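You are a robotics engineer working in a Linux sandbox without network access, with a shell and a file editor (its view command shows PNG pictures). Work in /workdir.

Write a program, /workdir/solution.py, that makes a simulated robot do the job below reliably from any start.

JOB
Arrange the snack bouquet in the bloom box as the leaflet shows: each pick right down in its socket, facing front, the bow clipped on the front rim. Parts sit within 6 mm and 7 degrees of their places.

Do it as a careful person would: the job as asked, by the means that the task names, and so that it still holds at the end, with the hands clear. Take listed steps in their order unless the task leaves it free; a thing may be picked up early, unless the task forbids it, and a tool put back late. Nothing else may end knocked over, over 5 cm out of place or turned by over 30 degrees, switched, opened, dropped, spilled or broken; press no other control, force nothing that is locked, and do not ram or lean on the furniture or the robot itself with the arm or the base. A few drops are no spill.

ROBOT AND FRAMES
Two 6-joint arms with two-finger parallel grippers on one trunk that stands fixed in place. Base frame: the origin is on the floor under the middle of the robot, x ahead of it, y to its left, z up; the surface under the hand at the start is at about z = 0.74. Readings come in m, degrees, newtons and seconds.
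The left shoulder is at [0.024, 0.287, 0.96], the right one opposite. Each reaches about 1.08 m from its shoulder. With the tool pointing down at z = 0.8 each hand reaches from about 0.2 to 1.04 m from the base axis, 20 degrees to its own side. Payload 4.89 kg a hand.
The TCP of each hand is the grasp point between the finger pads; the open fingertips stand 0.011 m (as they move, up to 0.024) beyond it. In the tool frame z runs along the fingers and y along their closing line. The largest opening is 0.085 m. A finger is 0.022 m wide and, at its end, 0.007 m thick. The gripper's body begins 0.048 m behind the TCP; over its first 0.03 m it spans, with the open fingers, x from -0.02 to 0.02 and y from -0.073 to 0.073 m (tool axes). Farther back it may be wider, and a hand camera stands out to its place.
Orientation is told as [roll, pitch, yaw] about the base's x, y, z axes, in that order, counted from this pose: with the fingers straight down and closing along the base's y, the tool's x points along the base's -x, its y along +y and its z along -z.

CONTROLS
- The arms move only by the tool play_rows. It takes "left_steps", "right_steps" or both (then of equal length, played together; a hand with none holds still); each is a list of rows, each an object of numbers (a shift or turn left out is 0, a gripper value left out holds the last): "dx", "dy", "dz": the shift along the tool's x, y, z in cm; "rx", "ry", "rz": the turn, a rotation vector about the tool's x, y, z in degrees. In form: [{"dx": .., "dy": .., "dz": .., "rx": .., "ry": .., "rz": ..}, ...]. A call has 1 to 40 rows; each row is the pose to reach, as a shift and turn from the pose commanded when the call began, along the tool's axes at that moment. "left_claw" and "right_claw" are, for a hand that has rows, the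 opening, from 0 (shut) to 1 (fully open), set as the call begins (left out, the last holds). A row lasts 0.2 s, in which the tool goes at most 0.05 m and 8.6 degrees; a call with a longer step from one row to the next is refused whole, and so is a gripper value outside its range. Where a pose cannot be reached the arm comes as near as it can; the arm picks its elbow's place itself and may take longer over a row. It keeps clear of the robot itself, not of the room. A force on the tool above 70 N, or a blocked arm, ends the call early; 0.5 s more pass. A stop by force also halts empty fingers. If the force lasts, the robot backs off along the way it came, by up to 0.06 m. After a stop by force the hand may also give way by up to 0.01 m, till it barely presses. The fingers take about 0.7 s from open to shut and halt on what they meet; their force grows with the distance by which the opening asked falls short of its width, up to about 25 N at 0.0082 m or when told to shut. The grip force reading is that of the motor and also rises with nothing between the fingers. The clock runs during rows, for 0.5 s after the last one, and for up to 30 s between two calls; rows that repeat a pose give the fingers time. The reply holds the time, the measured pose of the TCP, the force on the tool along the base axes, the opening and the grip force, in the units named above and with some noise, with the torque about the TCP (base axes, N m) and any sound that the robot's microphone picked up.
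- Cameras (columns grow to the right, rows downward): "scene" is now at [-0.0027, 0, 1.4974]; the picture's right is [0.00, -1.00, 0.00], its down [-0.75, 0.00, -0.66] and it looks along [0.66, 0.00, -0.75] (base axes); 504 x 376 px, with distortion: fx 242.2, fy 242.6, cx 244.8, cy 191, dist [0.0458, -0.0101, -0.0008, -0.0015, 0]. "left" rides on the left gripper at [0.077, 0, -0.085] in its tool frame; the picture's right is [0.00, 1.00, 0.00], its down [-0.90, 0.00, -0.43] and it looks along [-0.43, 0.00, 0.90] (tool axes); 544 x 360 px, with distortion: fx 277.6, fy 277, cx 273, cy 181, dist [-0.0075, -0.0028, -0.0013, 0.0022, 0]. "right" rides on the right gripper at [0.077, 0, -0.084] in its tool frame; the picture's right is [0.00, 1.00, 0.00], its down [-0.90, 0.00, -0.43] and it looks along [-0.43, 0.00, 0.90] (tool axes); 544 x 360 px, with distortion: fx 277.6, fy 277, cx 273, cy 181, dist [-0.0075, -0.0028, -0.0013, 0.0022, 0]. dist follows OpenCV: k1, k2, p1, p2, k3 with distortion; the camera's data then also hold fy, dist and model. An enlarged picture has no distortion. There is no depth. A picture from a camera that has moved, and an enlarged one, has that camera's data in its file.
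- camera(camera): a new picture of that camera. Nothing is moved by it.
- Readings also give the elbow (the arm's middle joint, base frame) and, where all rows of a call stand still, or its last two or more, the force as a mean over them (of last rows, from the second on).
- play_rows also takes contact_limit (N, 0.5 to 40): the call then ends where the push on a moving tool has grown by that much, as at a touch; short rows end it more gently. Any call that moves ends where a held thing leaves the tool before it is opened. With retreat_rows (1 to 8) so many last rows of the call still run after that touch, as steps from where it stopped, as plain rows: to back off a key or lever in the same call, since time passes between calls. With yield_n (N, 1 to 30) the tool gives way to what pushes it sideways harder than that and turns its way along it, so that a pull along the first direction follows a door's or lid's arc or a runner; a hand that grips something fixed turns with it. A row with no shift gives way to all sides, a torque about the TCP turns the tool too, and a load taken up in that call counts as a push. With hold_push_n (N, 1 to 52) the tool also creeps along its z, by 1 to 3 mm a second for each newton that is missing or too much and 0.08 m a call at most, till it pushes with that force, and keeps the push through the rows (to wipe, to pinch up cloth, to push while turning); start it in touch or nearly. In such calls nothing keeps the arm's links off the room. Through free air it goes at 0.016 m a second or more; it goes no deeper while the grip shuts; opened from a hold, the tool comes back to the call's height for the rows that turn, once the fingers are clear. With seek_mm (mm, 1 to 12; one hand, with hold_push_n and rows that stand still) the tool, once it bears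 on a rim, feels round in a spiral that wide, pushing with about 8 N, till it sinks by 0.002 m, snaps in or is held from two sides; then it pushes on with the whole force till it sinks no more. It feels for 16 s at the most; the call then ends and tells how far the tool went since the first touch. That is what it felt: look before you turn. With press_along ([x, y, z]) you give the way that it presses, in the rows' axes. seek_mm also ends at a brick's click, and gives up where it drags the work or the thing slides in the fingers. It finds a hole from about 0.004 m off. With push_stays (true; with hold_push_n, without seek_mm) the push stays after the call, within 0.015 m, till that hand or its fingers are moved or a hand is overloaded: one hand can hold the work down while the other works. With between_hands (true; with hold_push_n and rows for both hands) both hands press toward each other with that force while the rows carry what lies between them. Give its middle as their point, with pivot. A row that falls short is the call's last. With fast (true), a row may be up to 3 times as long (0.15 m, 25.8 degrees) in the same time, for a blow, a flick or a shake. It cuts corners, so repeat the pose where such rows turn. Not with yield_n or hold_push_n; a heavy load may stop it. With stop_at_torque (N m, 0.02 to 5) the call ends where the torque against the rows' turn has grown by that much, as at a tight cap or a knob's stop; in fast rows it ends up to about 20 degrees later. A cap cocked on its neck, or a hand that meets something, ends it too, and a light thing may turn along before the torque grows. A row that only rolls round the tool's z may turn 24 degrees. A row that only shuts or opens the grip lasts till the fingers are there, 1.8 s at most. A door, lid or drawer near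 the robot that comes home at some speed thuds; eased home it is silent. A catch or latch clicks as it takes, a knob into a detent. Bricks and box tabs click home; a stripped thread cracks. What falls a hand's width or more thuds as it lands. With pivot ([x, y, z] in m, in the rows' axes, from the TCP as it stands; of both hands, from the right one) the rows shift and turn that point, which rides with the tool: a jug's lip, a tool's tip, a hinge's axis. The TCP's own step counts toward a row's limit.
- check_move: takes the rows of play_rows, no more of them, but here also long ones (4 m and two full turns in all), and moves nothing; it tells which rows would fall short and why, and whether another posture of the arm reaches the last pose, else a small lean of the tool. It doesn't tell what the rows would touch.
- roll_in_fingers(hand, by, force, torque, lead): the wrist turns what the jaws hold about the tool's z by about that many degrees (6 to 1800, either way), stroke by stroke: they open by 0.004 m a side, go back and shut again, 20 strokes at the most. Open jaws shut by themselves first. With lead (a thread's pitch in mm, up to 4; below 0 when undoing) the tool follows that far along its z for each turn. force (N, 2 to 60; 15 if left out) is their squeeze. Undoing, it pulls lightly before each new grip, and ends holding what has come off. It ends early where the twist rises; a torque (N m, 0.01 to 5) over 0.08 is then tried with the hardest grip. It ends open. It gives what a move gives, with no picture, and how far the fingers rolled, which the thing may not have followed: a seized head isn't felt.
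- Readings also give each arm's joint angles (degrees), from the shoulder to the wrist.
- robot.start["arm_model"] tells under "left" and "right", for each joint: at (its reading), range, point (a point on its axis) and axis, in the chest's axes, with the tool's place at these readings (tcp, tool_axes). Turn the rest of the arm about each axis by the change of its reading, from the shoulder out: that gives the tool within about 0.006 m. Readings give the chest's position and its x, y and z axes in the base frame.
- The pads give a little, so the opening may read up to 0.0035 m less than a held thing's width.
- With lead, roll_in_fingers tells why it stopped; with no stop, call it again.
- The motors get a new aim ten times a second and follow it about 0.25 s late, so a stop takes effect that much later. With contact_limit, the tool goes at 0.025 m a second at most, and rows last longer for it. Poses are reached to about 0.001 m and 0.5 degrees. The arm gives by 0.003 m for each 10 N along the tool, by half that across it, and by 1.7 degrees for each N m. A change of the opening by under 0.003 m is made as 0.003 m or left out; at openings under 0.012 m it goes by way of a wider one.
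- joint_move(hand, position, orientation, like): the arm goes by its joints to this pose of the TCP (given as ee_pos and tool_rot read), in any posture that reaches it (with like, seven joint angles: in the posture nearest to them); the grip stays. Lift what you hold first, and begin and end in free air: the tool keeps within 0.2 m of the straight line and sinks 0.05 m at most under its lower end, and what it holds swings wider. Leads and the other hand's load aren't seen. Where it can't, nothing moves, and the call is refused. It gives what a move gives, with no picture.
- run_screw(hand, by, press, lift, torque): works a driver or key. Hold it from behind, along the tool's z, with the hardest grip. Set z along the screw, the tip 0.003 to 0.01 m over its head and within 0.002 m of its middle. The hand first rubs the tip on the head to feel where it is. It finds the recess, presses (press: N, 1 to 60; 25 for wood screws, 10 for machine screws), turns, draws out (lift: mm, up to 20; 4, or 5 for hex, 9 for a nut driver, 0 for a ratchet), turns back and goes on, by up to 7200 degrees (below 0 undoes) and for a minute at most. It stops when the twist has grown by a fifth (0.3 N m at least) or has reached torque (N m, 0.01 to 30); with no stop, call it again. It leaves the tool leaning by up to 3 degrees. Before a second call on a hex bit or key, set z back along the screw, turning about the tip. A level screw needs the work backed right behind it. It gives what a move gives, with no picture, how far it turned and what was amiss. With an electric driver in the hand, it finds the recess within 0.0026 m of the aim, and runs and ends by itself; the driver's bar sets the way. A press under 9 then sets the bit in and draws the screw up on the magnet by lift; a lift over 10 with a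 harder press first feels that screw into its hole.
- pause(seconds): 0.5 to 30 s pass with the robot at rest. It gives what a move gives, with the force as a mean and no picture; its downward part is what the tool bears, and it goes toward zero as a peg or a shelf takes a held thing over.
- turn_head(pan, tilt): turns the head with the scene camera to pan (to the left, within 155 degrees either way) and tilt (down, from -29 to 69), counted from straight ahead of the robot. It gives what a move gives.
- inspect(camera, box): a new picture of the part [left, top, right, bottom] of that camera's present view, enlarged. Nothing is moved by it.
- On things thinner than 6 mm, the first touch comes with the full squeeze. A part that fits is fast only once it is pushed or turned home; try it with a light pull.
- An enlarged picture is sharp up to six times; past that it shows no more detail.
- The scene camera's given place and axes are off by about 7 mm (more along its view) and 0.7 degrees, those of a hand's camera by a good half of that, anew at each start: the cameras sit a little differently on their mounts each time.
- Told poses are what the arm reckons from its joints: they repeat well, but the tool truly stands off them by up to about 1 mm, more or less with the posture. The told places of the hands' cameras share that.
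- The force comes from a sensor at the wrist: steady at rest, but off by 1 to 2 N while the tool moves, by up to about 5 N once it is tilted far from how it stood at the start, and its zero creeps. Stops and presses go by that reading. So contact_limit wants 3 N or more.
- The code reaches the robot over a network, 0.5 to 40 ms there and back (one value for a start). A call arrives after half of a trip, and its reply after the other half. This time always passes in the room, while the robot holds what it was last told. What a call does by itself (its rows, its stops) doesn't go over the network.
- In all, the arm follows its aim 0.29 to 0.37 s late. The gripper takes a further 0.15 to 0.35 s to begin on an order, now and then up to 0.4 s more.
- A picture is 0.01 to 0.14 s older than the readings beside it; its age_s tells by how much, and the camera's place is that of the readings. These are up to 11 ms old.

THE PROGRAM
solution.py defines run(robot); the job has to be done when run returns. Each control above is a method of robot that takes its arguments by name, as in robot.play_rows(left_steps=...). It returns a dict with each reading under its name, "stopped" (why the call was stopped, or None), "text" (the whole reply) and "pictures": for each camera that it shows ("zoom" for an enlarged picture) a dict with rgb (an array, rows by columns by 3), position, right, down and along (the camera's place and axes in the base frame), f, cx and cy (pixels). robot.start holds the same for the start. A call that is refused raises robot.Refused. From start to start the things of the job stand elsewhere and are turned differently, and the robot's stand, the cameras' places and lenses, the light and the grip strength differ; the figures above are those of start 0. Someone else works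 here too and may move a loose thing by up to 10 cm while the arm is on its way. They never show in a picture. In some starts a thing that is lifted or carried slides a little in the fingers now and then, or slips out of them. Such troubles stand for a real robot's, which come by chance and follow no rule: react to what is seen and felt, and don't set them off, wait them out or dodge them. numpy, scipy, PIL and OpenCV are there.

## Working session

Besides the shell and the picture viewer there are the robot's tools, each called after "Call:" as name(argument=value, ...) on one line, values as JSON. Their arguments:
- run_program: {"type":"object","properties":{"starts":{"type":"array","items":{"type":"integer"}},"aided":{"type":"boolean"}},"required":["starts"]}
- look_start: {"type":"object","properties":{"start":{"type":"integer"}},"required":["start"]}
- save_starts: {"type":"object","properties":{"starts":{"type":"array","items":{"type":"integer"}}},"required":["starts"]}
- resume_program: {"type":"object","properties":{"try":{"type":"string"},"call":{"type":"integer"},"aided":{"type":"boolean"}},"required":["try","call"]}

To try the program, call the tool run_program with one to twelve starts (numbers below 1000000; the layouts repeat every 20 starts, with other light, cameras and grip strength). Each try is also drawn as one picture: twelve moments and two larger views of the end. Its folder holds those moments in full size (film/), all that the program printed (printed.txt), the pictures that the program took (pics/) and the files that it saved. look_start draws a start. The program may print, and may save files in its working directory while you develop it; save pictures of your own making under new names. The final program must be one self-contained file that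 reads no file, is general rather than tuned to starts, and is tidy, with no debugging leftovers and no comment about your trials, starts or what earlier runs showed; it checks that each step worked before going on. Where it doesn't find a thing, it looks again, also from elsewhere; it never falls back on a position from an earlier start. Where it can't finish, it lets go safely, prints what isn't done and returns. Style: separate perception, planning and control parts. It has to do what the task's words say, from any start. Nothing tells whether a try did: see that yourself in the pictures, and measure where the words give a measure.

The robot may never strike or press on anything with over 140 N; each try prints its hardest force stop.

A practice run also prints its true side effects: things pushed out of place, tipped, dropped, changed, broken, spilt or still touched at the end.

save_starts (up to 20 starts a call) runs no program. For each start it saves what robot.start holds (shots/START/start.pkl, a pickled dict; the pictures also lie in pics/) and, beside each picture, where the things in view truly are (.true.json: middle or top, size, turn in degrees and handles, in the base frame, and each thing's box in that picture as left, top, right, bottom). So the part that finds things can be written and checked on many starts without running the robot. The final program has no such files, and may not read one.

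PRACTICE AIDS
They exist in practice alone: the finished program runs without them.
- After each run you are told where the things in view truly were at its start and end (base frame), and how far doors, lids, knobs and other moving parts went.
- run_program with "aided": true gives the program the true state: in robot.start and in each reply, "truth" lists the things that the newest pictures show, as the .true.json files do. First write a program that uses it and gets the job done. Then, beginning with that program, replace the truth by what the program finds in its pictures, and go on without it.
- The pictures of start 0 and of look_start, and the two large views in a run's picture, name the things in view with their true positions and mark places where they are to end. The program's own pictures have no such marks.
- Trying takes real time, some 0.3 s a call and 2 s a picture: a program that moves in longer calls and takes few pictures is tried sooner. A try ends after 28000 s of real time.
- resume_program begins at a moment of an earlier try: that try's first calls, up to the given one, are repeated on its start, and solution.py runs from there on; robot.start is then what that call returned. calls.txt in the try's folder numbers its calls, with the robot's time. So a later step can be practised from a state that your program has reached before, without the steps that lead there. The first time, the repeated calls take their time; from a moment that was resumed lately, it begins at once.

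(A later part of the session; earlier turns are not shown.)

```bash
cd /workdir && cat src/40*.py
```

```text
# ======================================================================================
# Planning
# ======================================================================================

UP = np.array([0, 0, 1.0])
TABLETOP = block((0, 1500), 1500, (640, 740))
TRUNK = block((-250, 130), 330, (700, 1100)) + block((-120, 70), 110, (1100, 1600))
LIFT = 0.048
LEVERS = np.radians([0.8, 0.8, 0.7, 0.5, 0.5, 0.15])  # about how far a degree of each joint moves things


class Trouble(Exception):
    """A step could not be done as planned."""


class NoWay(Trouble):
    """No plan was found, and trying again from the same state will not find one."""


class World:
    """All that is known of the table."""

    def __init__(self, hands):
        self.hands, self.box, self.racks, self.parts = hands, None, [], []
        self.clutter = block((450, 1500), 1500, (740, 1010))
        self.bare = []      # places on the table
        self.missing = []   # (kind, where it was last)

    def other(self, hand):
        return self.hands[hand is self.hands[0]]

    def load(self, carrier):
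        return [part for part in self.parts if part.carrier is carrier]

    def racked(self, kind):
        return [part for part in self.parts if part.model is kind and part.carrier in self.racks]

    def lying(self, kind):
        return [part for part in self.load(None) if part.model is kind]

    def waiting(self, kind):
        return [part for part in self.parts if part.model is kind and part.carrier is not self.box]

    def cargo(self, carrier):
        """Solids of a carrier's load, in its own frame."""
        return join(part.model.solids.at(part.local) for part in self.load(carrier))

    def things(self, *without):
        """Solids of the things and arms, but for those named and what these carry."""
        things = [thing for thing in [self.box] + self.racks + self.parts if thing and thing.carrier not in without]
        return join(each.solids() for each in things + self.hands if each not in without)

    def mover(self, hand, gap, *without, load=Solids(), more=Solids()):
        fixed = self.things(hand, *without) + self.clutter + TABLETOP + TRUNK + more
        return Mover(hand.arm, gripper(gap) + load, fixed)

    def carrier(self, hand, *without):
        """The mover for a hand as it is, with what it holds."""
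        return self.mover(hand, hand.gap, *without, load=self.cargo(hand))


def travel(a, b):
    """About how far an arm moves between postures."""
    return np.linalg.norm((a - b) * LEVERS, axis=-1)


class Mover:
    """An arm with its tool among solids that stand still."""

    def __init__(self, arm, tool, fixed):
        self.arm, self.fixed = arm, fixed
        self.body = arm.links[1:] + tool
        self.frame = np.minimum(np.arange(1, len(self.body) + 1), 4)

    def room(self, q, limit):
        poses = self.arm.frames(q)[:, self.frame] @ self.body.poses
        return np.concatenate([gaps(part, self.body.halves, self.fixed, limit)
                               for part in np.array_split(poses, 1 + len(poses) // 40)])

    def strain(self, tools, least, ample=0.02):
        """How awkward each series of tool poses is; inf if out of reach, or with less room than the least."""
        q = self.arm.joints(tools)
        fine = self.arm.allows(q).all(1)
        cost = np.full(len(tools), np.inf)
        if fine.any():
            q, tools = q[fine], tools[fine]
            room = self.room(q.reshape(-1, 6), ample).reshape(q.shape[:2]).min(1)
            awkward = 2 * (1 + tools[..., 2, 2]) + ramp(q[..., 2], 40, 14) ** 2 + ramp(np.abs(q[..., 5]), 150, 170) / 2
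            cost[fine] = np.where(room < np.broadcast_to(least, len(fine))[fine], np.inf, 3 * (1 - room / ample) ** 2 + awkward.max(1))
        return cost

    def stopovers(self, start, goal, count):
        """Postures to try between two tool poses: next to either of them, and anywhere between."""
        tools = []
        for T in (start, goal):
            ways = np.vstack([np.zeros(3), T[:3, 0], -T[:3, 0], T[:3, 1], -T[:3, 1], (-1, 0, 0)]) * (1, 1, 0)
            tools += [pose(way * far + UP * high) @ T for way in ways for far in (0.05, 0.12) for high in (0.02, 0.1, 0.2)]
            tools += [T @ shift(z=-back) for back in (0.04, 0.1)] + [pose(UP * 0.28) @ T]
        q = self.arm.joints(np.array([start, goal]))
        blends = self.arm.tool(q[0] + RANDOM.uniform(-0.1, 1.1, (count, 6)) * (q[1] - q[0]))
        blends[:, :3, 3] += RANDOM.uniform((-0.2, -0.15, -0.03), (0.04, 0.15, 0.28), (count, 3))
        q = self.arm.joints(np.concatenate([tools, blends]))
        return q[self.arm.allows(q)]

    def route(self, start, goal, slope, count, trail):
        """Postures from one tool pose to another. The room asked for grows with the distance from both."""
        ends = np.array([start, goal])
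        nodes = self.arm.joints(ends)
        if not np.isfinite(nodes).all():
            return None
        spare = self.room(nodes, 0.03)
        if spare[1] < -0.004:
            return None

        def clear(q):
            far = np.linalg.norm(self.arm.tool(q)[:, None, :3, 3] - ends[:, :3, 3], axis=2)
            return self.room(q, 0.03) > np.minimum(spare + slope * far, 0.012 + 0.12 * slope).min(1) - 0.002

        def passable(a, b):
            count = int(travel(a, b) / 0.008) + 2
            return all(clear(np.linspace(a, b, n)).all() for n in (8, count))

        if passable(*nodes):
            return nodes
        more = np.unique(np.vstack([self.stopovers(start, goal, count), *trail]), axis=0)
        nodes = np.vstack([nodes, more[clear(more)]])
        cost, proven = travel(nodes[:, None], nodes) ** 1.2 + 0.06, set()
        for _ in range(4 * count):
            length, before = dijkstra(cost, indices=1, return_predecessors=True)
            if np.isinf(length[0]):
                break
            path = [0]
            while path[-1] != 1:
                path.append(before[path[-1]])
            for a, b in zip(path, path[1:]):
                if (a, b) not in proven and not passable(nodes[a], nodes[b]):
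                    cost[a, b] = cost[b, a] = np.inf
                    break
                proven.add((a, b))
            else:
                return nodes[path]
        return None


def plan_route(world, hand, tool, efforts):
    """Postures that take the hand to a pose with as much room as can be had, or None."""
    mover = world.carrier(hand)
    routes = (mover.route(hand.pose, tool, slope, count, hand.trail[-12:]) for slope, count in efforts)
    return next((route for route in routes if route is not None), None)


def backed_off(tools, up, distance):
    """Tool poses drawn back from a part: as nearly along up as the pads can slide."""
    closing = tools[..., :3, 1]
    away = tools.copy()
    away[..., :3, 3] += distance * unit(up - (closing @ up)[..., None] * closing)
    return away


def sights(target, headings, tilts, distances):
    """Tool poses whose camera has the target in the part of its picture that the fingers leave free."""
    aim = np.radians(17)
    aims = CAMERA[:3, 3] + np.outer(distances, (-np.sin(aim), 0, np.cos(aim)))
    turns = turn("z", headings)[:, None] @ turn("y", np.degrees(aim) - np.array(tilts)) @ DOWN
    return (pose(target) @ turns[:, :, None] @ placed(-aims)).reshape(-1, 4, 4)


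def outlooks(mover, points, screen, tilts, distances):
    """Tool poses from which the camera sees the points past the screen, the camera's places, and what each costs."""
    tools = sights(points.mean(0), np.arange(0, 360, 15), tilts, distances)
    cost = mover.strain(tools[:, None], 0.02, 0.04) / 2
    eyes = (tools @ CAMERA)[:, :3, 3]
    for k in np.flatnonzero(np.isfinite(cost)):
        hidden = screen.hide(eyes[k], points).mean()
        cost[k] += 6 * hidden if hidden < 0.8 else np.inf
    fine = np.isfinite(cost)
    return tools[fine], eyes[fine], cost[fine]


def viewpoints(mover, points, screen, count, tilts, distances):
    """Tool poses for seeing the points from different sides."""
    tools, eyes, cost = outlooks(mover, points, screen, tilts, distances)
    bearings, chosen = unit((eyes - points.mean(0))[:, :2]), []
    while len(chosen) < count and np.isfinite(cost).any():
        k = cost.argmin()
        chosen.append(tools[k])
        alike = bearings @ bearings[k]
        cost += np.where(alike > 0.9, np.inf, 1.5 * alike)
    return sorted(chosen, key=lambda T: mover.arm.joints(T)[5])


def above(world, hand, tool, thing):
    """The tool pose raised, as far as the arm allows, until the hand and its load are over a thing and its load."""
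    lowest = (gripper(hand.gap) + world.cargo(hand)).at(tool).corners()[:, 2].min()
    highest = (thing.model.solids + world.cargo(thing)).at(thing.pose).corners()[:, 2].max()
    tools = placed(np.outer(np.linspace(max(highest + 0.02 - lowest, 0), 0, 8), UP), tool[None])
    return tools[np.isfinite(world.carrier(hand, world.other(hand)).strain(tools[:, None], 0.005)).argmax()]


def top_grips(kind):
    """Tool poses in a part's frame that take it from above, and how little each is liked."""
    if kind is BOW:  # across its loops, with the fingers in front of the box's wall
        options = [(turn("y", roll) @ turn("x", lean) @ shift(y=-0.011) @ turn("z", 90), (lean / 45) ** 2 + abs(roll) / 9)
                   for lean in range(0, 57, 7) for roll in range(-18, 19, 6)]
    else:
        options = [(turn("y", lean) @ shift(z=-0.0125), (lean / 36) ** 2) for lean in range(-42, 43, 7)]
    grips = [pose(kind.hold) @ T @ turn("z", side) @ DOWN @ shift(z=-fingertip(kind.thickness))
             for T, _ in options for side in (0, 180)]
    return np.array(grips), np.repeat([cost for _, cost in options], 2)


def strain_at(world, hand, part, place, grips):
    """The strain of taking the part up from a place, or of setting it there, with each grip."""
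    mover = world.mover(hand, part.model.opening, part, world.other(hand))
    tools = np.stack([backed_off(place @ grips, place[:3, 2], d) for d in np.linspace(0, LIFT, 5)], 1)
    return mover.strain(tools, 0.001, 0.012)


def plan_fetch(world, part, seat):
    """The cost, the hand and the grip that take a part from its rack to its seat in the box."""
    grips, dislike = top_grips(part.model)
    costs = np.array([dislike + strain_at(world, hand, part, part.pose, grips)
                      + strain_at(world, hand, part, world.box.pose @ seat, grips)
                      + 2 * np.linalg.norm((hand.arm.base - part.pose)[:2, 3]) for hand in world.hands])
    side, k = np.unravel_index(costs.argmin(), costs.shape)
    return costs.min(), world.hands[side], grips[k]


def gauge_views(world, hand, kind, tool, place):
    """The cost of two poses from which the other hand's camera sees a part that the hand holds at a place, and the poses.

    They look across its foot, about at right angles to each other: aslant at a pick, along the slot of the bow.
    """
    helper, holder, points = world.other(hand), hand.solids(tool), apply(place, kind.foot)
    mover = world.mover(helper, helper.gap, hand, more=holder + kind.solids.at(place))
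    stands = world.things(*world.hands)
    tools, eyes, cost = outlooks(mover, points, holder + stands + kind.solids.only("").at(place), (45, 60), (0.23, 0.27))
    if not len(tools):
        return np.inf, []
    rays, q = unit(apply(inv(place), eyes) - kind.foot.mean(0)), helper.arm.joints(tools)
    bearings = unit(rays[:, :2])
    cost += [stands.hide(eye, 2.5 * points - 1.5 * eye).mean() for eye in eyes]
    cost += 6 * ramp(np.abs(rays[:, 2]), 0.6, 0.95) + 0.2 * travel(q, helper.arm.joints(helper.home))
    first, both = (30 * bearings[:, 1] ** 2, cost) if kind is BOW else (0, cost + 4 * ramp(np.abs(rays[:, 1]), 0.5, 0.15))
    pairs = (first + both)[:, None] + both + 8 * (bearings @ bearings.T) ** 4 + 0.5 * travel(q[:, None], q)
    return pairs.min(), tools[list(np.unravel_index(pairs.argmin(), pairs.shape))]


def plan_station(world, hand, part, goal):
    """A tool pose over bare table, on the way to the goal, where the other hand can look at the held part."""
    points = np.concatenate([world.bare + UP * height for height in (0.09, 0.17)])
    places = placed(points, turn("z", np.arange(0, 360, 30)))
    tools = places @ inv(part.local)
    detour = sum(travel(hand.arm.joints(tools), hand.arm.joints(T)) for T in (hand.pose, goal))
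    rank = np.repeat(np.tile(np.arange(len(world.bare)), 2), 12)
    cost = (world.carrier(hand, world.other(hand)).strain(tools[:, None], 0.025, 0.05) + np.nan_to_num(detour)
            + 0.1 * rank + 5 * places[:, 2, 3])
    totals = {k: cost[k] + gauge_views(world, hand, part.model, tools[k], places[k])[0]
              for k in np.argsort(cost)[:16] if np.isfinite(cost[k])}
    if not np.isfinite(min(totals.values(), default=np.inf)):
        raise NoWay(f"no room to look at the {part.model.name} in the hand")
    return tools[min(totals, key=totals.get)]


def plan_press(world, hand, bow):
    """The tool pose whose shut fingertips bear with their lowest edge on the top of the bow, once it is home."""
    options = list(itertools.product(range(28, 64, 7), (0, -12, 12), (0, 90, 180, 270)))
    tools = np.array([bow.pose @ shift(0, -0.005, 0.0007) @ turn("y", roll) @ turn("x", lean)
                      @ shift(y=0.011 if spin % 180 else 0.007) @ turn("z", spin) @ DOWN @ shift(z=-fingertip(0))
                      for lean, roll, spin in options])
    series = np.stack([pose(UP * height) @ tools for height in (0, 0.012, 0.024)], 1)
    cost = (world.mover(hand, 0, bow, world.box).strain(series, 0.004) + [abs(roll) / 12 for _, roll, _ in options]
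            + Mover(hand.arm, gripper(0), world.cargo(world.box).at(world.box.pose).blank()[:-len(BOW.solids)])
            .strain(series, -0.005, 0.008) + 0.3 * np.nan_to_num(travel(hand.arm.joints(tools), hand.arm.joints(hand.pose))))
    if not np.isfinite(cost).any():
        raise NoWay("no room to press the bow down")
    return tools[cost.argmin()]


def plan_pinch(world, hand, part):
    """Ways to pinch a loose pick from above by its stick or its packet: (cost, grip, width, opening), the best first."""
    kind, along = part.model, part.pose[:3, 2]
    across = unit(np.cross(UP, along))
    level = pose(part.pose[:3, 3], np.column_stack([along, across, np.cross(along, across)]))
    others = world.things(hand, world.other(hand), part) + world.clutter
    others, head = others[others.colours != "wood"], part.solids().only("").grown(-0.002)
    ground = (TABLETOP + join(rack.solids().only("wood") for rack in world.racks)).at(shift(z=-0.0035))  # is felt for
    holds = [(0.008, 0.0, np.arange(0.014, kind.bare - 0.0105, 0.006), (0.006, 0.004, 0.002), others + head, 1.0)]
    if kind.thickness > 0.01 and abs(part.pose[2, 0]) < 0.5:
        holds.append((2 * kind.solids.halves[-1, 0], -0.007, kind.bare + np.array([0.02, 0.034]), (0.005, 0.002), others, 0.0))
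    ways = []
    for (width, y, heights, depths, fixed, base), spare in itertools.product(holds, (0.014, 0.007)):
        z, depth, lean, tilt, side = np.array(list(itertools.product(
            heights, depths, range(-45, 46, 15), (0, -12, 12, -24, 24), (0, 180)))).T
        tools = (pose(part.pose[:3, 1] * y) @ level @ twist(np.outer(z, np.eye(6)[0]) - np.outer(depth, np.eye(6)[2]))
                 @ turn("x", tilt) @ turn("y", lean) @ turn("z", side) @ DOWN @ shift(z=-fingertip(width)))
        cost = base + np.abs(lean) / 30 + np.abs(tilt) / 8 + 0.002 / depth + 10 * np.abs(z - 0.03) + 0.008 / spare
        for gap in (width, width + spare):
            cost[np.isinf(Mover(hand.arm, gripper(gap), ground).strain(tools[:, None], 0.0003 + 0.003 * (tilt != 0)))] = np.inf
        tools, cost = tools[np.isfinite(cost)], cost[np.isfinite(cost)]
        series = tools[:, None] @ placed(np.outer((0, -0.01, -0.025, -LIFT), UP))
        cost += Mover(hand.arm, gripper(width + spare), fixed).strain(series, 0.0005, 0.008)
        ways += [(c, inv(part.pose) @ tool, width, width + spare) for c, tool in zip(cost, tools) if np.isfinite(c)]
    return sorted(ways, key=lambda way: way[0])


def plan_taking(world, giver, kind, tool, place, grips, costs):
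    """The cost and the grip with which the other hand takes a pick that the giver holds at a place."""
    taking = world.mover(world.other(giver), kind.opening, giver, more=giver.solids(tool, 0.03))
    tools = np.stack([backed_off(place @ grips, place[:3, 2], d) for d in (0, LIFT / 2, LIFT)], 1)
    total = costs + taking.strain(tools, 0.004, 0.02)
    return total.min(), grips[total.argmin()]


def plan_meeting(world, giver, kind, pinch, grips, costs):
    """Where the giver offers a pinched pick to the other hand: the cost and the pick's pose."""
    taker, best = world.other(giver), (np.inf, None)
    turns = turn("z", np.arange(0, 360, 30))[:, None] @ turn("x", np.array([-60, -45, -30, 30, 45, 60])) @ pose(-kind.hold)
    places = placed(np.concatenate([world.bare[:4] + UP * height for height in (0.17, 0.25)]), turns.reshape(-1, 4, 4))
    giving = world.mover(giver, 0.01, taker, load=kind.solids.at(inv(pinch)))
    offer = giving.strain((places @ pinch)[:, None], 0.025, 0.05) + 5 * (places[:, 2, 3] - TABLE)
    lean = 2 * (1 - places[:, 2, 2]) - 1.5 * places[:, 1, 2] * taker.arm.sign
    for k in np.argsort(offer + lean)[:16]:
        if np.isfinite(offer[k]):
            cost = offer[k] + plan_taking(world, giver, kind, places[k] @ pinch, places[k], grips, costs)[0]
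            if cost < best[0]:
                cost += gauge_views(world, giver, kind, places[k] @ pinch, places[k])[0] / 2
            if cost < best[0]:
                best = cost, places[k]
    return best


def box_grips(world, hand, part, seat):
    """The grips from above, and the cost of setting the part in its seat with each."""
    grips, dislike = top_grips(part.model)
    return grips, dislike + strain_at(world, hand, part, world.box.pose @ seat, grips)


def plan_rescue(world, part, seat):
    """For a lying pick: the hand that pinches it for the other one, its grip, the width gripped and the opening."""
    plans = []
    for giver in world.hands:
        grips, costs = box_grips(world, world.other(giver), part, seat)
        for cost, pinch, *gaps_used in plan_pinch(world, giver, part)[:6] if np.isfinite(costs).any() else []:
            meeting = plan_meeting(world, giver, part.model, pinch, grips, costs)[0]
            if np.isfinite(meeting):
                plans.append((cost + meeting, giver, pinch, *gaps_used))
                break
    if not plans:
        raise Trouble(f"no way to pick up the {part.model.name} where it lies")
    return min(plans, key=lambda plan: plan[0])[1:]
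```

```bash
cd /workdir && sed -n 1,330p src/50*.py
```

```text
# ======================================================================================
# Control
# ======================================================================================

ROW_KEYS = "dx", "dy", "dz", "rx", "ry", "rz"
TOUCH, FIRM = 4.0, 35.0  # newtons
EMPTY = 0.3 * MM  # shut fingers with nothing between them read less
TRIES = 8
NUDGES = np.array([(0, 0), (0, 0), (0, 1.5), (0, -1.5), (1.5, 0), (-1.5, 0)]) * MM


class Moved(Trouble):
    """The box or a rack is not where it was."""

    def __init__(self, stand):
        super().__init__(f"the {stand.model.name} is not where it was")
        self.stand = stand


class Eye(Camera):
    """A camera of the robot."""

    def __init__(self, robot, name):
        super().__init__()
        self.robot, self.name = robot, name
        picture = robot.start["pictures"][name]
        self.f, self.centre = picture["f"], np.array([picture["cx"], picture["cy"]])
        self.size = np.array(picture["rgb"].shape[1::-1])
        self.balanced(picture["rgb"])

    def view(self, directions, known, slack=0.4 * MM):
        """An enlarged picture that takes in the directions, which are given in the camera's frame."""
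        pixels = np.clip(self.f * directions[:, :2] / np.maximum(directions[:, 2:], 0.01) + self.centre, 0, self.size)
        size = self.size * np.clip((np.ptp(pixels, axis=0) / self.size).max(), 0.2, 1)
        corner = np.clip((pixels.min(0) + pixels.max(0) - size) / 2, 0, self.size - size)
        reply = self.robot.inspect(camera=self.name, box=[int(round(v)) for v in (*corner, *corner + size)])
        return View(reply["pictures"]["zoom"], self, known, slack)


class Hand:
    """One arm with its gripper and camera."""

    def __init__(self, robot, side):
        self.robot, self.side, self.arm, self.eye = robot, side, Arm(side), Eye(robot, side)
        self.home, self.trail = shift(0.4, 0.62 * self.arm.sign, 1.12) @ DOWN, []
        self.read(robot.start)

    def read(self, reply):
        axes = Rotation.from_euler("xyz", reply[f"{self.side}_tool_rot"], degrees=True).as_matrix()
        self.pose = pose(reply[f"{self.side}_ee_pos"], axes) @ DOWN
        self.gap = reply[f"{self.side}_finger_gap"]

    def solids(self, tool=None, gap=None):
        tool = self.pose if tool is None else tool
        links = self.arm.links.at(self.arm.frames(np.nan_to_num(self.arm.joints(tool)))[:4])
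        return links + gripper(self.gap if gap is None else gap).at(tool)

    def view(self, points, margin, known, slack=0.4 * MM):
        local = apply(inv(self.pose @ CAMERA @ self.eye.mount), points)
        return self.eye.view((local[:, None] + CORNERS * (margin, margin, 0)).reshape(-1, 3), known, slack)

    def play(self, tools, **options):
        """Go through the tool poses, a row for each; True if a touch has ended the move."""
        for start in range(0, len(tools), 39):
            steps = untwist(inv(self.pose) @ tools[start:start + 39]) * np.repeat((100, 180 / np.pi), 3)
            rows = [dict(zip(ROW_KEYS, step)) for step in steps.tolist()]
            try:
                reply = self.robot.play_rows(**{f"{self.side}_steps": rows + rows[-1:]}, **options)
            except self.robot.Refused as refusal:
                raise Trouble(str(refusal)) from refusal
            self.read(reply)
            why = reply["stopped"]
            if why and "as much as was asked" in why:
                return True
            if why:
                raise Trouble(why)
        return False

    def fingers(self, gap):
        self.play(np.repeat(self.pose[None], 3, 0), **{f"{self.side}_claw": min(gap / FULL_GAP, 1.0)})

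    def is_empty(self):
        self.fingers(0)
        return self.gap < EMPTY

    def swing(self, q, pace):
        """Go straight in the joints, easing off and on."""
        start = self.arm.joints(self.pose)
        self.trail.append(start)
        tools = self.arm.tool(np.linspace(start, q, 41))
        length, angle = apart(tools[:-1], tools[1:])
        rows = 40 * max(length.max() / 0.042, angle.max() / 7.6) / pace
        calls = int(rows // 35) + 1
        speeds = np.convolve(np.ones(int(rows / calls) + 1), np.ones(3))
        for call in range(calls):
            self.play(self.arm.tool(start + np.outer(call + speeds.cumsum() / speeds.sum(), q - start) / calls))

    def line(self, tool):
        self.play(between(self.pose, tool))

    def feel(self, tool, step, force=TOUCH):
        """Go straight and slowly; True if a touch has ended the move."""
        return self.play(between(self.pose, tool, step), contact_limit=force)

    def force(self):
        reply = self.robot.pause(seconds=1.5)
        self.read(reply)
        return np.array(reply[f"{self.side}_contact_force"])

    def settle(self, tool):
        """Take out what is left of the error at a pose."""
        for _ in range(2):
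            distance, angle = apart(self.pose, tool)
            if distance > 0.3 * MM or angle > 0.12:
                self.line(tool)


class Job:
    def __init__(self, robot):
        self.robot, self.head = robot, Eye(robot, "scene")
        self.hands = [Hand(robot, "left"), Hand(robot, "right")]
        self.world = World(self.hands)
        self.surfaces = []

    # ---- moving ----

    def move(self, hand, tool, first=True):
        """Take the hand to a pose, round all that is known; the other hand makes way if it has to."""
        world, other = self.world, self.world.other(hand)
        route = plan_route(world, hand, tool, [(0.15, 120), (0.1, 300)])
        if route is None and first and not world.load(other):
            with contextlib.suppress(Trouble):
                self.move(other, other.home, first=False)
        if route is None:
            route = plan_route(world, hand, tool, [(0.1, 300), (0.05, 400), (0.0, 400)])
        if route is None:
            raise Trouble(f"no free way for the {hand.side} hand")
        for q in route[1:]:
            hand.swing(q, 0.8 if world.load(hand) else 1.0)
        if apart(hand.pose, tool)[0] > 0.005:
            raise Trouble(f"the {hand.side} hand did not get where it was sent")

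    def rest(self, hand):
        if apart(hand.pose, hand.home)[0] > 0.01:
            self.move(hand, hand.home)

    def arms(self):
        return join(hand.solids() for hand in self.hands).grown(0.0015)

    def nearest_hand(self, place):
        free = [hand for hand in self.hands if not self.world.load(hand)]
        return min(free, key=lambda hand: np.linalg.norm(hand.arm.base[:2, 3] - place[:2]))

    # ---- looking ----

    def look_round(self, hand, points, margin, known, count, tilts, distances, screen=Solids()):
        """Pictures of the points from several sides, past the screen and what is known to stand round them."""
        world = self.world
        if not world.load(world.other(hand)):
            self.rest(world.other(hand))
        if hand.gap < 0.08:
            hand.fingers(FULL_GAP)
        views = []
        for tool in viewpoints(world.carrier(hand), points, known + screen + world.clutter, count, tilts, distances):
            self.move(hand, tool)
            views.append(hand.view(points, margin, known + self.arms()))
        if len(views) < 2:
            raise Trouble("no place to look from")
        return views

    def overview(self, pan, tilt):
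        self.robot.turn_head(pan=pan, tilt=tilt)
        return self.head.view(CORNERS[1::2] * (0.6, 0.4, 1), self.arms())

    def find_stands(self):
        """Where the box and the racks stand, roughly."""
        world, places = self.world, on_table(np.arange(0.3, 1.1, 0.008), np.arange(-0.7, 0.7, 0.008))
        stands = [Thing(BOX, np.eye(4))] + [Thing(model, np.eye(4)) for model, _ in RACKS]
        parts = [Thing(kind, seat, rack) for rack, (_, seats) in zip(stands[1:], RACKS) for kind, seat in seats]
        wanted = list(stands)
        for pan, tilt in ((0, 50), (22, 50), (-22, 50), (0, 40), (0, 62)):
            view = self.overview(pan, tilt)
            if not len(world.bare):
                world.bare = bare_places([view])
            for stand in list(wanted):
                stand.local, score = find_stand([view], stand.model, [p for p in parts if p.carrier is stand], places)
                if score > 0.1:
                    wanted.remove(stand)
            if not wanted:
                world.box, world.racks, world.parts = stands[0], stands[1:], parts
                return
        raise Trouble(f"the {wanted[0].model.name} is not to be seen")

    def scan(self, rack):
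        """Three pictures a little apart, for what else stands round the rack and the box."""
        hand, behind = self.nearest_hand(rack.pose[:3, 3]), rack.pose[:3, 1]
        target = (rack.pose + self.world.box.pose)[:3, 3] / 2 + 0.1 * behind + 0.12 * UP
        heading = np.degrees(np.arctan2(behind[1], behind[0]))
        tools = sights(target, heading + np.array([0, -20, 20]), (45, 35), (0.5, 0.56))
        tools = tools[:, None] @ CAMERA @ placed(np.array([(0, 0, 0), (0.04, 0, 0), (0, -0.04, 0)])) @ inv(CAMERA)
        cost = self.world.carrier(hand).strain(tools, 0.02, 0.04) + 0.1 * np.arange(len(tools))
        views = []
        for tool in tools[cost.argmin()]:
            self.move(hand, tool)
            views.append(hand.eye.view(CORNERS[1::2], self.arms()))
        self.surfaces.append((views[0], surface_points(views)))
        self.rest(hand)

    def map_clutter(self, tolerance):
        points = np.concatenate([apply(view.pose, local) for view, local in self.surfaces])
        points = points[points[:, 2] > TABLE + 0.035]
        self.world.clutter = columns_under(points[self.world.things(*self.hands).distance(points) > tolerance])

    def calibrate(self, hand):
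        """How the hand's camera sits on its mount, and where the box stands, from all round the box."""
        box = self.world.box
        for _ in range(2):
            views = self.look_round(hand, apply(box.pose, ring(95, 56, 60)), 0.03,
                                    self.world.things(box, *self.hands), 6, (10, 25, 40), (0.24, 0.3, 0.36))
            guess, _ = find_stand(views, BOX, [], around(box.pose[:3, 3], 0.12, 0.008))
            found = fit(views, BOX.solids, guess, spread_of(0.01, 3) * LEVEL, 0.008, spread_of(0.005, 0.4))
            box.local = found.pose
            if found.share > 0.55:
                hand.eye.mount = hand.eye.mount @ found.mount
                return
        raise Trouble("the box does not look as it should")

    def examine(self, rack):
        """Where a rack stands, from close by."""
        points = apply(rack.pose, ring(83, 110, 30))
        views = self.look_round(self.nearest_hand(rack.pose[:3, 3]), points, 0.1, Solids(), 3, (25, 40), (0.36, 0.42))
        self.locate(rack, views, 0.04)

    def search_for(self, stand, views, radius):
        heading = np.degrees(np.arctan2(stand.pose[1, 0], stand.pose[0, 0]))
        return find_stand(views, stand.model, self.world.load(stand), around(stand.pose[:3, 3], radius, 0.008),
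                          heading + np.arange(-48, 49, 4))

    def locate(self, stand, views, radius):
        """Set the pose of the box or a rack from pictures; with a radius, it is first searched for that far."""
        guess = self.search_for(stand, views, radius)[0] if radius else stand.pose
        solids = stand.model.solids + self.world.cargo(stand).grown(0.002).blank()
        found = fit(views, solids, guess, spread_of(0.003, 1) * LEVEL, 0.004 if radius else 0.002)
        if found.share < 0.4 or found.count < 25:
            raise Moved(stand)
        stand.local = found.pose

    def lose(self, part):
        self.world.missing.append((part.model, apply(part.pose, (0, 0, 0))))
        self.world.parts.remove(part)

    def spot(self, views, kind, place, radius, *without):
        """The pose of a pick that the pictures show lying near the place, or None."""
        world = self.world
        alike = join(part.solids() for part in world.parts if part not in without) + world.things().only("socket", "holder")
        found, score = find_lying([view.masked(alike.grown(0.002)) for view in views], kind, place, radius)
        return found if score > 0.15 else None

    def survey(self):
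        for hand in self.hands:
            self.rest(hand)
        self.find_stands()
        self.surfaces = []
        for rack in self.world.racks:
            self.scan(rack)
        self.map_clutter(0.04)
        for hand in self.hands:
            self.calibrate(hand)
        for rack in self.world.racks:
            self.examine(rack)
        self.map_clutter(0.02)

    def find_again(self, stand):
        """Find the box or a rack after it has been moved."""
        for hand in self.hands:
            self.park(hand)
        place = stand.pose[:3, 3]
        view = self.overview(float(np.degrees(np.arctan2(place[1], place[0]))), 50)
        found, score = self.search_for(stand, [view], 0.15)
        if score > 0.03:
            stand.local = found
        hand = self.nearest_hand(place)
        self.locate(stand, self.look_round(hand, stand.solids().corners(), 0.06, Solids(), 3, (15, 30), (0.42, 0.5)), 0.1)

    def watch(self, hand, stand):
        """Set the pose of the box or a rack from where the hand is."""
        known = self.world.things(stand, *self.hands) + self.arms() + self.world.cargo(hand).at(hand.pose).grown(0.003)
        self.locate(stand, [hand.view(stand.solids().corners(), 0.01, known)], 0)

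    def hover(self, hand, tool, stand):
        """Go high over a tool pose, and see from there that the box or the rack is in its place."""
        self.rest(self.world.other(hand))
        self.move(hand, above(self.world, hand, tool, stand))
        self.watch(hand, stand)

    def hunt(self, kind):
        """Look for a missing pick, where it was last and then all over the table; True if it is found."""
        world = self.world
        entries = [k for k, (model, _) in enumerate(world.missing) if model is kind]
        if not entries or kind is BOW:
            return False
        last = [np.array([*world.missing[k][1][:2], TABLE]) for k in entries]
        others = sorted(on_table((0.36, 0.56, 0.76), (-0.4, -0.2, 0, 0.2, 0.4)), key=lambda p: np.linalg.norm(p - last[-1]))
        for place in last[::-1] + others:
            with contextlib.suppress(Trouble):
                views = self.look_round(self.nearest_hand(place), place + ring(70, 70, 5), 0.1, Solids(), 3,
                                        (15, 30, 45), (0.34, 0.42), world.things(*self.hands))
                found = self.spot(views, kind, place, 0.17)
                if found is not None:
                    del world.missing[entries[np.argmin([np.linalg.norm(p - found[:3, 3]) for p in last])]]
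                    world.parts.append(Thing(kind, found))
                    tops = world.clutter.poses[:, :3, 3] + world.clutter.halves * UP
                    world.clutter = world.clutter[world.parts[-1].solids().distance(tops) > 0.02]
                    return True
        print(f"the {kind.name} is nowhere to be seen")
        return False

    def study(self, part):
        """Set the pose of a lying pick from close by."""
        kind, world = part.model, self.world
        points = apply(part.pose, np.vstack([kind.foot, kind.head]))
        middle = apply(part.pose, (0, 0, kind.bare / 2))
        views = self.look_round(self.nearest_hand(middle), points, 0.025, Solids(), 3, (20, 35, 50), (0.24, 0.3, 0.36),
                                world.things(part, *self.hands))
        guess = self.spot(views, kind, middle, 0.03, part)
        found = guess is not None and fit(views, kind.solids, guess, spread_of(0.003, (4, 4, 3)), 0.003, step=MM)
        if not found or found.share < 0.3:
            self.lose(part)
```

```bash
cd /workdir && sed -n 330,620p src/50*.py; cat dev/hooks.py dev/main_try.py
```

```text
            self.lose(part)
            raise Trouble(f"the {kind.name} is not where it lay")
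        part.local = levelled(found.pose)

    def gauge(self, hand, part):
        """Measure how the part sits in the fingers, with the cameras of both hands."""
        helper, kind = self.world.other(hand), part.model
        points, views = apply(part.pose, np.vstack([kind.foot, kind.head])), []
        for tool in gauge_views(self.world, hand, kind, hand.pose, part.pose):
            self.move(helper, tool)
            views.append(helper.view(points, 0.02, self.arms(), MM))
        if len(views) < 2:
            raise Trouble(f"no room to look at the {kind.name} in the hand")
        found = find_held(views + [hand.view(points, 0.02, self.arms())], part, hand.pose, hand.gap)
        if found.share < 0.4:
            raise Trouble(f"the {kind.name} is not to be seen in the hand")
        part.local = inv(hand.pose) @ found.pose

    def height(self, hand, part, seat):
        """How far a part is still from the bottom of its seat, as the hand's camera sees it."""
        view = hand.view(apply(part.pose, np.vstack([part.model.foot, part.model.head])), 0.025, self.arms())
        found = find_slid([view], part)
        if found.share > 0.4:
            part.local = part.local @ shift(z=(inv(part.pose) @ found.pose)[2, 3])
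        return (inv(self.world.box.pose @ seat) @ part.pose)[2, 3]

    def audit(self):
        """Look at the box from several sides, and strike off what does not stand in it."""
        world, box = self.world, self.world.box
        views = self.look_round(self.nearest_hand(box.pose[:3, 3]), apply(box.pose, ring(95, 56, 80)), 0.03,
                                world.things(box, *self.hands), 4, (35, 50), (0.32, 0.4))
        self.locate(box, views, 0)
        screen = world.things(*self.hands)
        for part in world.load(box):
            if presence(views, part, screen) < 0.45:
                self.lose(part)

    # ---- handling ----

    def grasp(self, hand, part, grip, width):
        """From a little way off, close the fingers on a part; at its very end they may touch what it lies on."""
        goal = part.pose @ grip
        if hand.feel(goal, 2 * MM):
            if apart(hand.pose, goal)[0] > 0.006:
                raise Trouble(f"the fingers met something on their way to the {part.model.name}")
            hand.line(hand.pose @ shift(z=fingertip(hand.gap) - fingertip(width)))
        hand.fingers(0)
        if not max(width - 0.008, EMPTY) < hand.gap < width + 0.006:
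            raise Trouble(f"the fingers did not close on the {part.model.name}")
        part.pass_to(hand)

    def take(self, hand, part, grip):
        """Draw a part out of its rack."""
        rack, kind = part.carrier, part.model
        hand.fingers(FULL_GAP)
        self.hover(hand, backed_off(part.pose @ grip, UP, LIFT), rack)
        hand.fingers(kind.opening)
        self.move(hand, backed_off(part.pose @ grip, UP, LIFT))
        try:
            self.grasp(hand, part, grip, kind.thickness)
        except Trouble:
            gone = hand.gap < EMPTY
            self.withdraw(hand, kind.opening, UP)
            self.move(hand, above(self.world, hand, hand.pose, rack))
            hand.fingers(FULL_GAP)
            self.watch(hand, rack)
            if gone:
                self.lose(part)
            raise
        hand.feel(pose(UP * LIFT) @ hand.pose, 4 * MM, 12)

    def pick_up(self, part, seat):
        """Pinch a lying pick and lift it."""
        world = self.world
        self.study(part)
        hand, pinch, width, opening = plan_rescue(world, part, seat)
        self.rest(world.other(hand))
        hand.fingers(opening)
        self.move(hand, backed_off(part.pose @ pinch, UP, LIFT))
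        view = hand.view(apply(part.pose, part.model.foot), 0.04, self.arms())
        if presence([view], part, world.things(*self.hands)) < 0.2:
            raise Trouble(f"the {part.model.name} is not where it lay")
        try:
            self.grasp(hand, part, pinch, width)
        except Trouble:
            self.withdraw(hand, opening, UP)
            raise
        hand.feel(backed_off(hand.pose, UP, LIFT), 3 * MM, 12)

    def hand_over(self, giver, part, seat):
        """Give a pinched pick to the other hand, which takes it by its head."""
        world, kind, taker = self.world, part.model, self.world.other(giver)
        grips, costs = box_grips(world, taker, part, seat)
        _, place = plan_meeting(world, giver, kind, inv(part.local), grips, costs)
        if place is None:
            raise Trouble(f"no room to pass the {kind.name} from hand to hand")
        self.move(giver, place @ inv(part.local))
        self.gauge(giver, part)
        cost, grip = plan_taking(world, giver, kind, giver.pose, part.pose, grips, costs)
        if np.isinf(cost):
            raise Trouble(f"the {kind.name} has slid too far in the fingers")
        taker.fingers(kind.opening)
        self.move(taker, backed_off(part.pose @ grip, part.pose[:3, 2], LIFT))
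        try:
            self.grasp(taker, part, grip, kind.thickness)
        except Trouble:
            self.withdraw(taker, kind.opening, part.pose[:3, 2])
            raise
        self.withdraw(giver, giver.gap + 0.02, -giver.pose[:3, 2])
        self.rest(giver)

    def push_in(self, hand, part, tool):
        """Push a pick from just over its socket right down; False if it stops short, or finds nothing that holds it."""
        axis, halfway = part.pose[:3, 2], part.model.way_in[2][2, 3]

        def left():
            return (hand.pose - tool(0))[:3, 3] @ axis

        free = hand.force() @ axis
        if hand.feel(tool(halfway), MM, 10) and left() > halfway + 0.005:
            return False
        held = hand.force() @ axis - free > 1 or part.misses > 0
        for force, within in ((9, 0.0015), (16, 0.008), (28, 0.008)):
            hand.feel(tool(-0.009), MM, force)
            if left() < within:
                return held
        return False

    def clip_on(self, hand, part, seat, tool):
        """Push the bow down on the rim; False if the clip stands on the rim and does not take it."""
        hand.feel(tool(part.model.way_in[2][2, 3]), MM, FIRM)
        if self.height(hand, part, seat) > 0.014:
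            return False
        hand.feel(tool(-0.007), MM, FIRM)
        return True

    def press_down(self, hand, part, seat):
        """Where the bow has slid in the fingers short of its place, press it home with the shut fingertips."""
        for _ in range(3):
            if self.height(hand, part, seat) < 0.0025:
                return
            start = hand.pose
            hand.line(pose(UP * 0.015) @ start)
            hand.fingers(0)
            hand.feel(pose(UP * -0.03) @ start, MM, FIRM)
            hand.line(pose(UP * 0.015) @ start)
            hand.fingers(part.model.opening)
            hand.line(start)

    def set_in(self, hand, part, seat):
        """Take the held part to its seat and let it go there."""
        world, kind, box = self.world, part.model, self.world.box
        clear, over, _ = (shift(*NUDGES[part.misses % len(NUDGES)]) @ T for T in kind.way_in)

        def tool(offset):
            return box.pose @ seat @ offset @ inv(part.local)

        def lowered(height):
            return tool(shift(*over[:2, 3], height))

        self.move(hand, plan_station(world, hand, part, tool(clear)))
        self.gauge(hand, part)
        self.hover(hand, tool(clear), box)
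        self.move(hand, tool(clear))
        self.watch(hand, box)
        hand.feel(tool(over), 2 * MM)
        hand.settle(tool(over))
        if not (self.clip_on(hand, part, seat, lowered) if kind is BOW else self.push_in(hand, part, lowered)):
            part.misses += 1
            hand.feel(tool(over), 2 * MM, 30)
            hand.feel(tool(clear), 2 * MM, 10)
            raise Trouble(f"the {kind.name} did not go into its seat")
        part.carrier, part.local = box, seat
        self.withdraw(hand, kind.opening, part.pose[:3, 2])
        if kind is BOW:
            self.press_down(hand, part, seat)

    def withdraw(self, hand, opening, up):
        """Open the fingers and draw them back."""
        hand.fingers(opening)
        hand.feel(backed_off(hand.pose, up, LIFT), 4 * MM, 6)

    def park(self, hand):
        """Take a hand out of the way; one that holds a part stays over the table."""
        if self.world.load(hand):
            place = self.world.bare[0] + (0, 0.1 * hand.arm.sign, hand.pose[2, 3] - TABLE)
            self.move(hand, above(self.world, hand, pose(place, hand.pose[:3, :3]), self.world.racks[1]))
        else:
            self.rest(hand)

    def lay_down(self, hand, part):
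        """Lower a held part onto bare table and let it go."""
        tool = plan_station(self.world, hand, part, hand.pose)
        self.move(hand, tool)
        lowest = (part.solids() + gripper(hand.gap).at(tool)).corners()[:, 2].min()
        hand.feel(pose(UP * (TABLE - lowest)) @ tool, 2 * MM)
        self.lose(part)
        self.withdraw(hand, FULL_GAP, UP)

    # ---- the job ----

    def held(self):
        return [part for hand in self.hands for part in self.world.load(hand)]

    def attempt(self, action, *arguments):
        """Whether an action went through. After a trouble, it is made sure of what is held and where things stand."""
        try:
            action(*arguments)
            return True
        except Trouble as trouble:
            print(f"Trouble: {trouble}.")
            moved = trouble.stand if isinstance(trouble, Moved) else None
        with contextlib.suppress(Trouble):
            dropped = [part for part in self.held() if part.carrier.is_empty()]
            for part in dropped:
                self.lose(part)
            if moved:
                self.find_again(moved)
            for part in dropped:
                self.hunt(part.model)
        return False

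    def fetch(self, kind, seat, choice):
        """Get a part of the kind into a hand, from its rack or from where it lies."""
        plans = sorted(((*plan_fetch(self.world, part, seat), part) for part in self.world.racked(kind)), key=lambda p: p[0])
        plans = [plan for plan in plans[:1] if np.isfinite(plan[0])] + [(0, None, None, p) for p in self.world.lying(kind)]
        if not plans:
            raise Trouble(f"no grip takes the {kind.name} to its place")
        _, hand, grip, part = plans[choice % len(plans)]
        if hand:
            self.take(hand, part, grip)
        else:
            self.pick_up(part, seat)

    def fill(self, kind, seat, choice):
        """Fill one seat, going on from where things stand."""
        if not self.held():
            self.fetch(kind, seat, choice)
        part, = self.held()
        if kind is not BOW and abs(part.local[1, 0]) > 0.7:
            self.hand_over(part.carrier, part, seat)
        self.set_in(part.carrier, part, seat)

    def empty_seats(self, step):
        box = self.world.box
        filled = [part.local for part in self.world.load(box)] if box else []
        return [(kind, seat) for kind, seat in step if not any(apart(seat, local)[0] < 0.005 for local in filled)]

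    def let_go(self):
        for _ in range(3):
            for part in self.held():
                self.attempt(self.lay_down, part.carrier, part)

    def work_on(self, step, searching):
        """Fill a step's empty seats; picks that are not at hand are searched for, or else left for later."""
        for kind, seat in self.empty_seats(step):
            for choice in range(TRIES):
                if not (self.world.waiting(kind) or (searching and self.hunt(kind))):
                    break
                if self.attempt(self.fill, kind, seat, choice) or not self.empty_seats([(kind, seat)]):
                    break
            self.let_go()

    def arrange(self):
        if not any(self.attempt(self.survey) for _ in range(3)):
            return
        for step in LEAFLET:
            self.work_on(step, searching=False)
            for _ in range(2):
                self.work_on(step, searching=True)
                any(self.attempt(self.audit) for _ in range(3))
                if not self.empty_seats(step):
                    break

    def finish(self):
        """Leave the hands empty and clear, and tell what is not done."""
        self.let_go()
        for hand in self.hands:
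            self.attempt(self.rest, hand)
        for number, step in enumerate(LEAFLET, 1):
            for kind, _ in self.empty_seats(step):
                print(f"Not done: a {kind.name} of step {number} is not in its place.")


def run(robot):
    job = Job(robot)
    try:
        job.arrange()
    finally:
        job.finish()


# ---------------- development hooks (not part of the final program) ----------------
import pickle, time, traceback, zlib
np.set_printoptions(precision=2, suppress=True, linewidth=170)
LOG = {'n': 0, 'truth': None, 'depth': 0, 't': 0, 'views': [], 'moves': []}
def _yaw(T): return np.degrees(np.arctan2(T[1, 0], T[0, 0]))
_logf = open('log.txt', 'w'); _print = print
def print(*a):
    _print(*a, file=_logf, flush=True)
    if a and str(a[0]).startswith('END'): _print(*a)
def _p(*a): print('%5.0f c%d' % (LOG['t'], LOG.get('calls', 0)), ' ' * LOG['depth'], *a)
class Spy:
    def __init__(s, r): s.r = r; s.start = r.start; LOG['truth'] = r.start.get('truth'); s.calls = 0
    def __getattr__(s, name):
        f = getattr(s.r, name)
        if name == 'Refused': return f
        def g(**k):
            o = f(**k); s.calls += 1; LOG['calls'] = s.calls; LOG['t'] = o.get('time', LOG['t']); LOG['last'] = o
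            if o.get('truth'): LOG['truth'] = o['truth']
            if o.get('stopped') and 'as much as was' not in o['stopped']: _p('STOP', o['stopped'][:250])
            for key in o:
                if 'sound' in key or 'heard' in key: _p('SOUND', o[key])
            return o
        return g
_view_init = View.__init__
def _vi(s, picture, camera, known, slack=0.4 * MM):
    _view_init(s, picture, camera, known, slack); LOG['n'] += 1; s.id = LOG['n']
    d = {k: v for k, v in picture.items() if k != 'rgb'}; d['png'] = cv2.imencode('.png', picture['rgb'])[1].tobytes()
    pickle.dump(dict(pic=d, cam=camera.name, mount=camera.mount, casts=list(camera.casts), known=(known.poses.astype('f4'), known.halves.astype('f4'), known.colours), slack=slack, truth=LOG['truth'], t=LOG['t'],
                     hands={h.side: (h.pose, h.gap) for h in JOB.hands}, world=_world()), open('v%03d.pk' % s.id, 'wb'))
View.__init__ = _vi
def _name(c): return None if c is None else c.side if isinstance(c, Hand) else c.model.name
def _world():
    W = JOB.world
    return dict(things=[(t.model.name, t.local, _name(t.carrier)) for t in [W.box] + W.racks + W.parts if t], bare=W.bare, missing=[(k.name, p) for k, p in W.missing])
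def _short(x):
    if isinstance(x, (Thing,)): return x.model.name
    if isinstance(x, Model): return x.name
    if isinstance(x, Hand): return x.side
    if isinstance(x, list) and x and isinstance(x[0], View): return 'v%d-%d' % (x[0].id, x[-1].id)
    if isinstance(x, Fit): return 'Fit(%s %.1f sh %.2f n %d%s)' % (x.pose[:3, 3] * 1000, _yaw(x.pose), x.share, x.count, ' mount %s' % (untwist(x.mount) * 1000) if abs(untwist(x.mount)).max() > 0 else '')
    if isinstance(x, np.ndarray) and x.shape == (4, 4): return '<%s %.0f>' % ((x[:3, 3] * 1000).round(0), _yaw(x))
    if isinstance(x, (float, np.floating)): return '%.3f' % x
    if isinstance(x, bool): return str(x)
    if isinstance(x, tuple): return '(' + ' '.join(filter(None, map(_short, x))) + ')'
    return ''
def _wrap(f, nest):
    def g(*a, **k):
        head = f.__name__ + ' ' + ' '.join(filter(None, (_short(x) for x in a if not isinstance(x, (np.ndarray, float, tuple)))))
        if nest: _p(head); LOG['depth'] += 1
        t = time.process_time()
        try: r = f(*a, **k)
        except Exception as e:
            _p('EXC in', f.__name__, type(e).__name__, str(e)[:150])
            if not isinstance(e, Trouble) and not hasattr(e, 'seen'): e.seen = 1; traceback.print_exc(file=_logf)
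            raise
        finally: LOG['depth'] -= nest
        if not nest: _p(head, '->', _short(r), '[%.0fs]' % (time.process_time() - t) if time.process_time() - t > 3 else '')
        return r
    g.__name__ = f.__name__
    return g
for _n in 'fit find_stand find_lying find_slid plan_rescue'.split(): globals()[_n] = _wrap(globals()[_n], 0)
for _n in [n for n, f in vars(Job).items() if callable(f) and n not in ('__init__', 'move', 'rest', 'arms', 'nearest_hand', 'look_round', 'overview', 'locate', 'map_clutter', 'watch', 'grasp', 'search_for', 'spot', 'count', 'held', 'empty_seats', 'fetch', 'arrange', 'survey', 'attempt', 'hover', 'let_go', 'work_on', 'withdraw', 'height', 'push_in', 'clip_on')]: setattr(Job, _n, _wrap(getattr(Job, _n), 1))
_job_init = Job.__init__
def _ji(s, robot):
    global JOB
    JOB = s; _job_init(s, robot)
Job.__init__ = _ji
_route = Mover.route
def _r(s, a, b, slope, *more):
    t = time.process_time(); r = _route(s, a, b, slope, *more); t = time.process_time() - t
    if r is None or t > 2 or len(r) > 4: _p('route', None if r is None else len(r), slope, '%.1fs' % t, s.room(np.nan_to_num(s.arm.joints(np.array([a, b]))), .03) * 1000)
    return r
Mover.route = _r
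def _dump():
    c = JOB.world.clutter; pickle.dump(dict(world=_world(), clutter=(c.poses, c.halves), mounts={h.side: h.eye.mount for h in JOB.hands}), open('end.pk', 'wb'))
_feel = Hand.feel
def _f(s, tool, step, force=TOUCH):
    r = _feel(s, tool, step, force)
    if r: _p('touch, left', untwist(inv(s.pose) @ tool)[:3] * 1000, 'F', LOG['last'][s.side + '_contact_force'], 'gap', s.gap)
    return r
Hand.feel = _f
_fingers = Hand.fingers
def _fi(s, gap):
    _fingers(s, gap)
    if gap == 0: _p('closed', s.side, s.gap * 1000, LOG['last'][s.side + '_finger_force'], LOG['last'][s.side + '_contact_force'])
Hand.fingers = _fi
_gauge = Job.gauge
def _g(s, hand, part):
    before = part.local; _gauge(s, hand, part); d = untwist(inv(before) @ part.local)
    _p('gauge moved', d[:3] * 1000, np.degrees(d[3:]), 'gap', hand.gap * 1000)
Job.gauge = _g
_force = Hand.force
def _fo(s):
    r = _force(s); _p('force', r); return r
Hand.force = _fo
_height = Job.height
def _h(s, *a):
    r = _height(s, *a); _p('height', r * 1000); return r
Job.height = _h
_survey = Job.survey
def _s(s): _survey(s); _dump()
Job.survey = _s
_run = run
def run(robot):
    t0 = time.process_time()
    try: _run(Spy(robot))
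    except Exception: traceback.print_exc(file=_logf); _print('CRASH')
    _dump()
    print('END', [k.name for st in LEAFLET for k, _ in JOB.empty_seats(st)], 'cpu %.0f' % (time.process_time() - t0))
```

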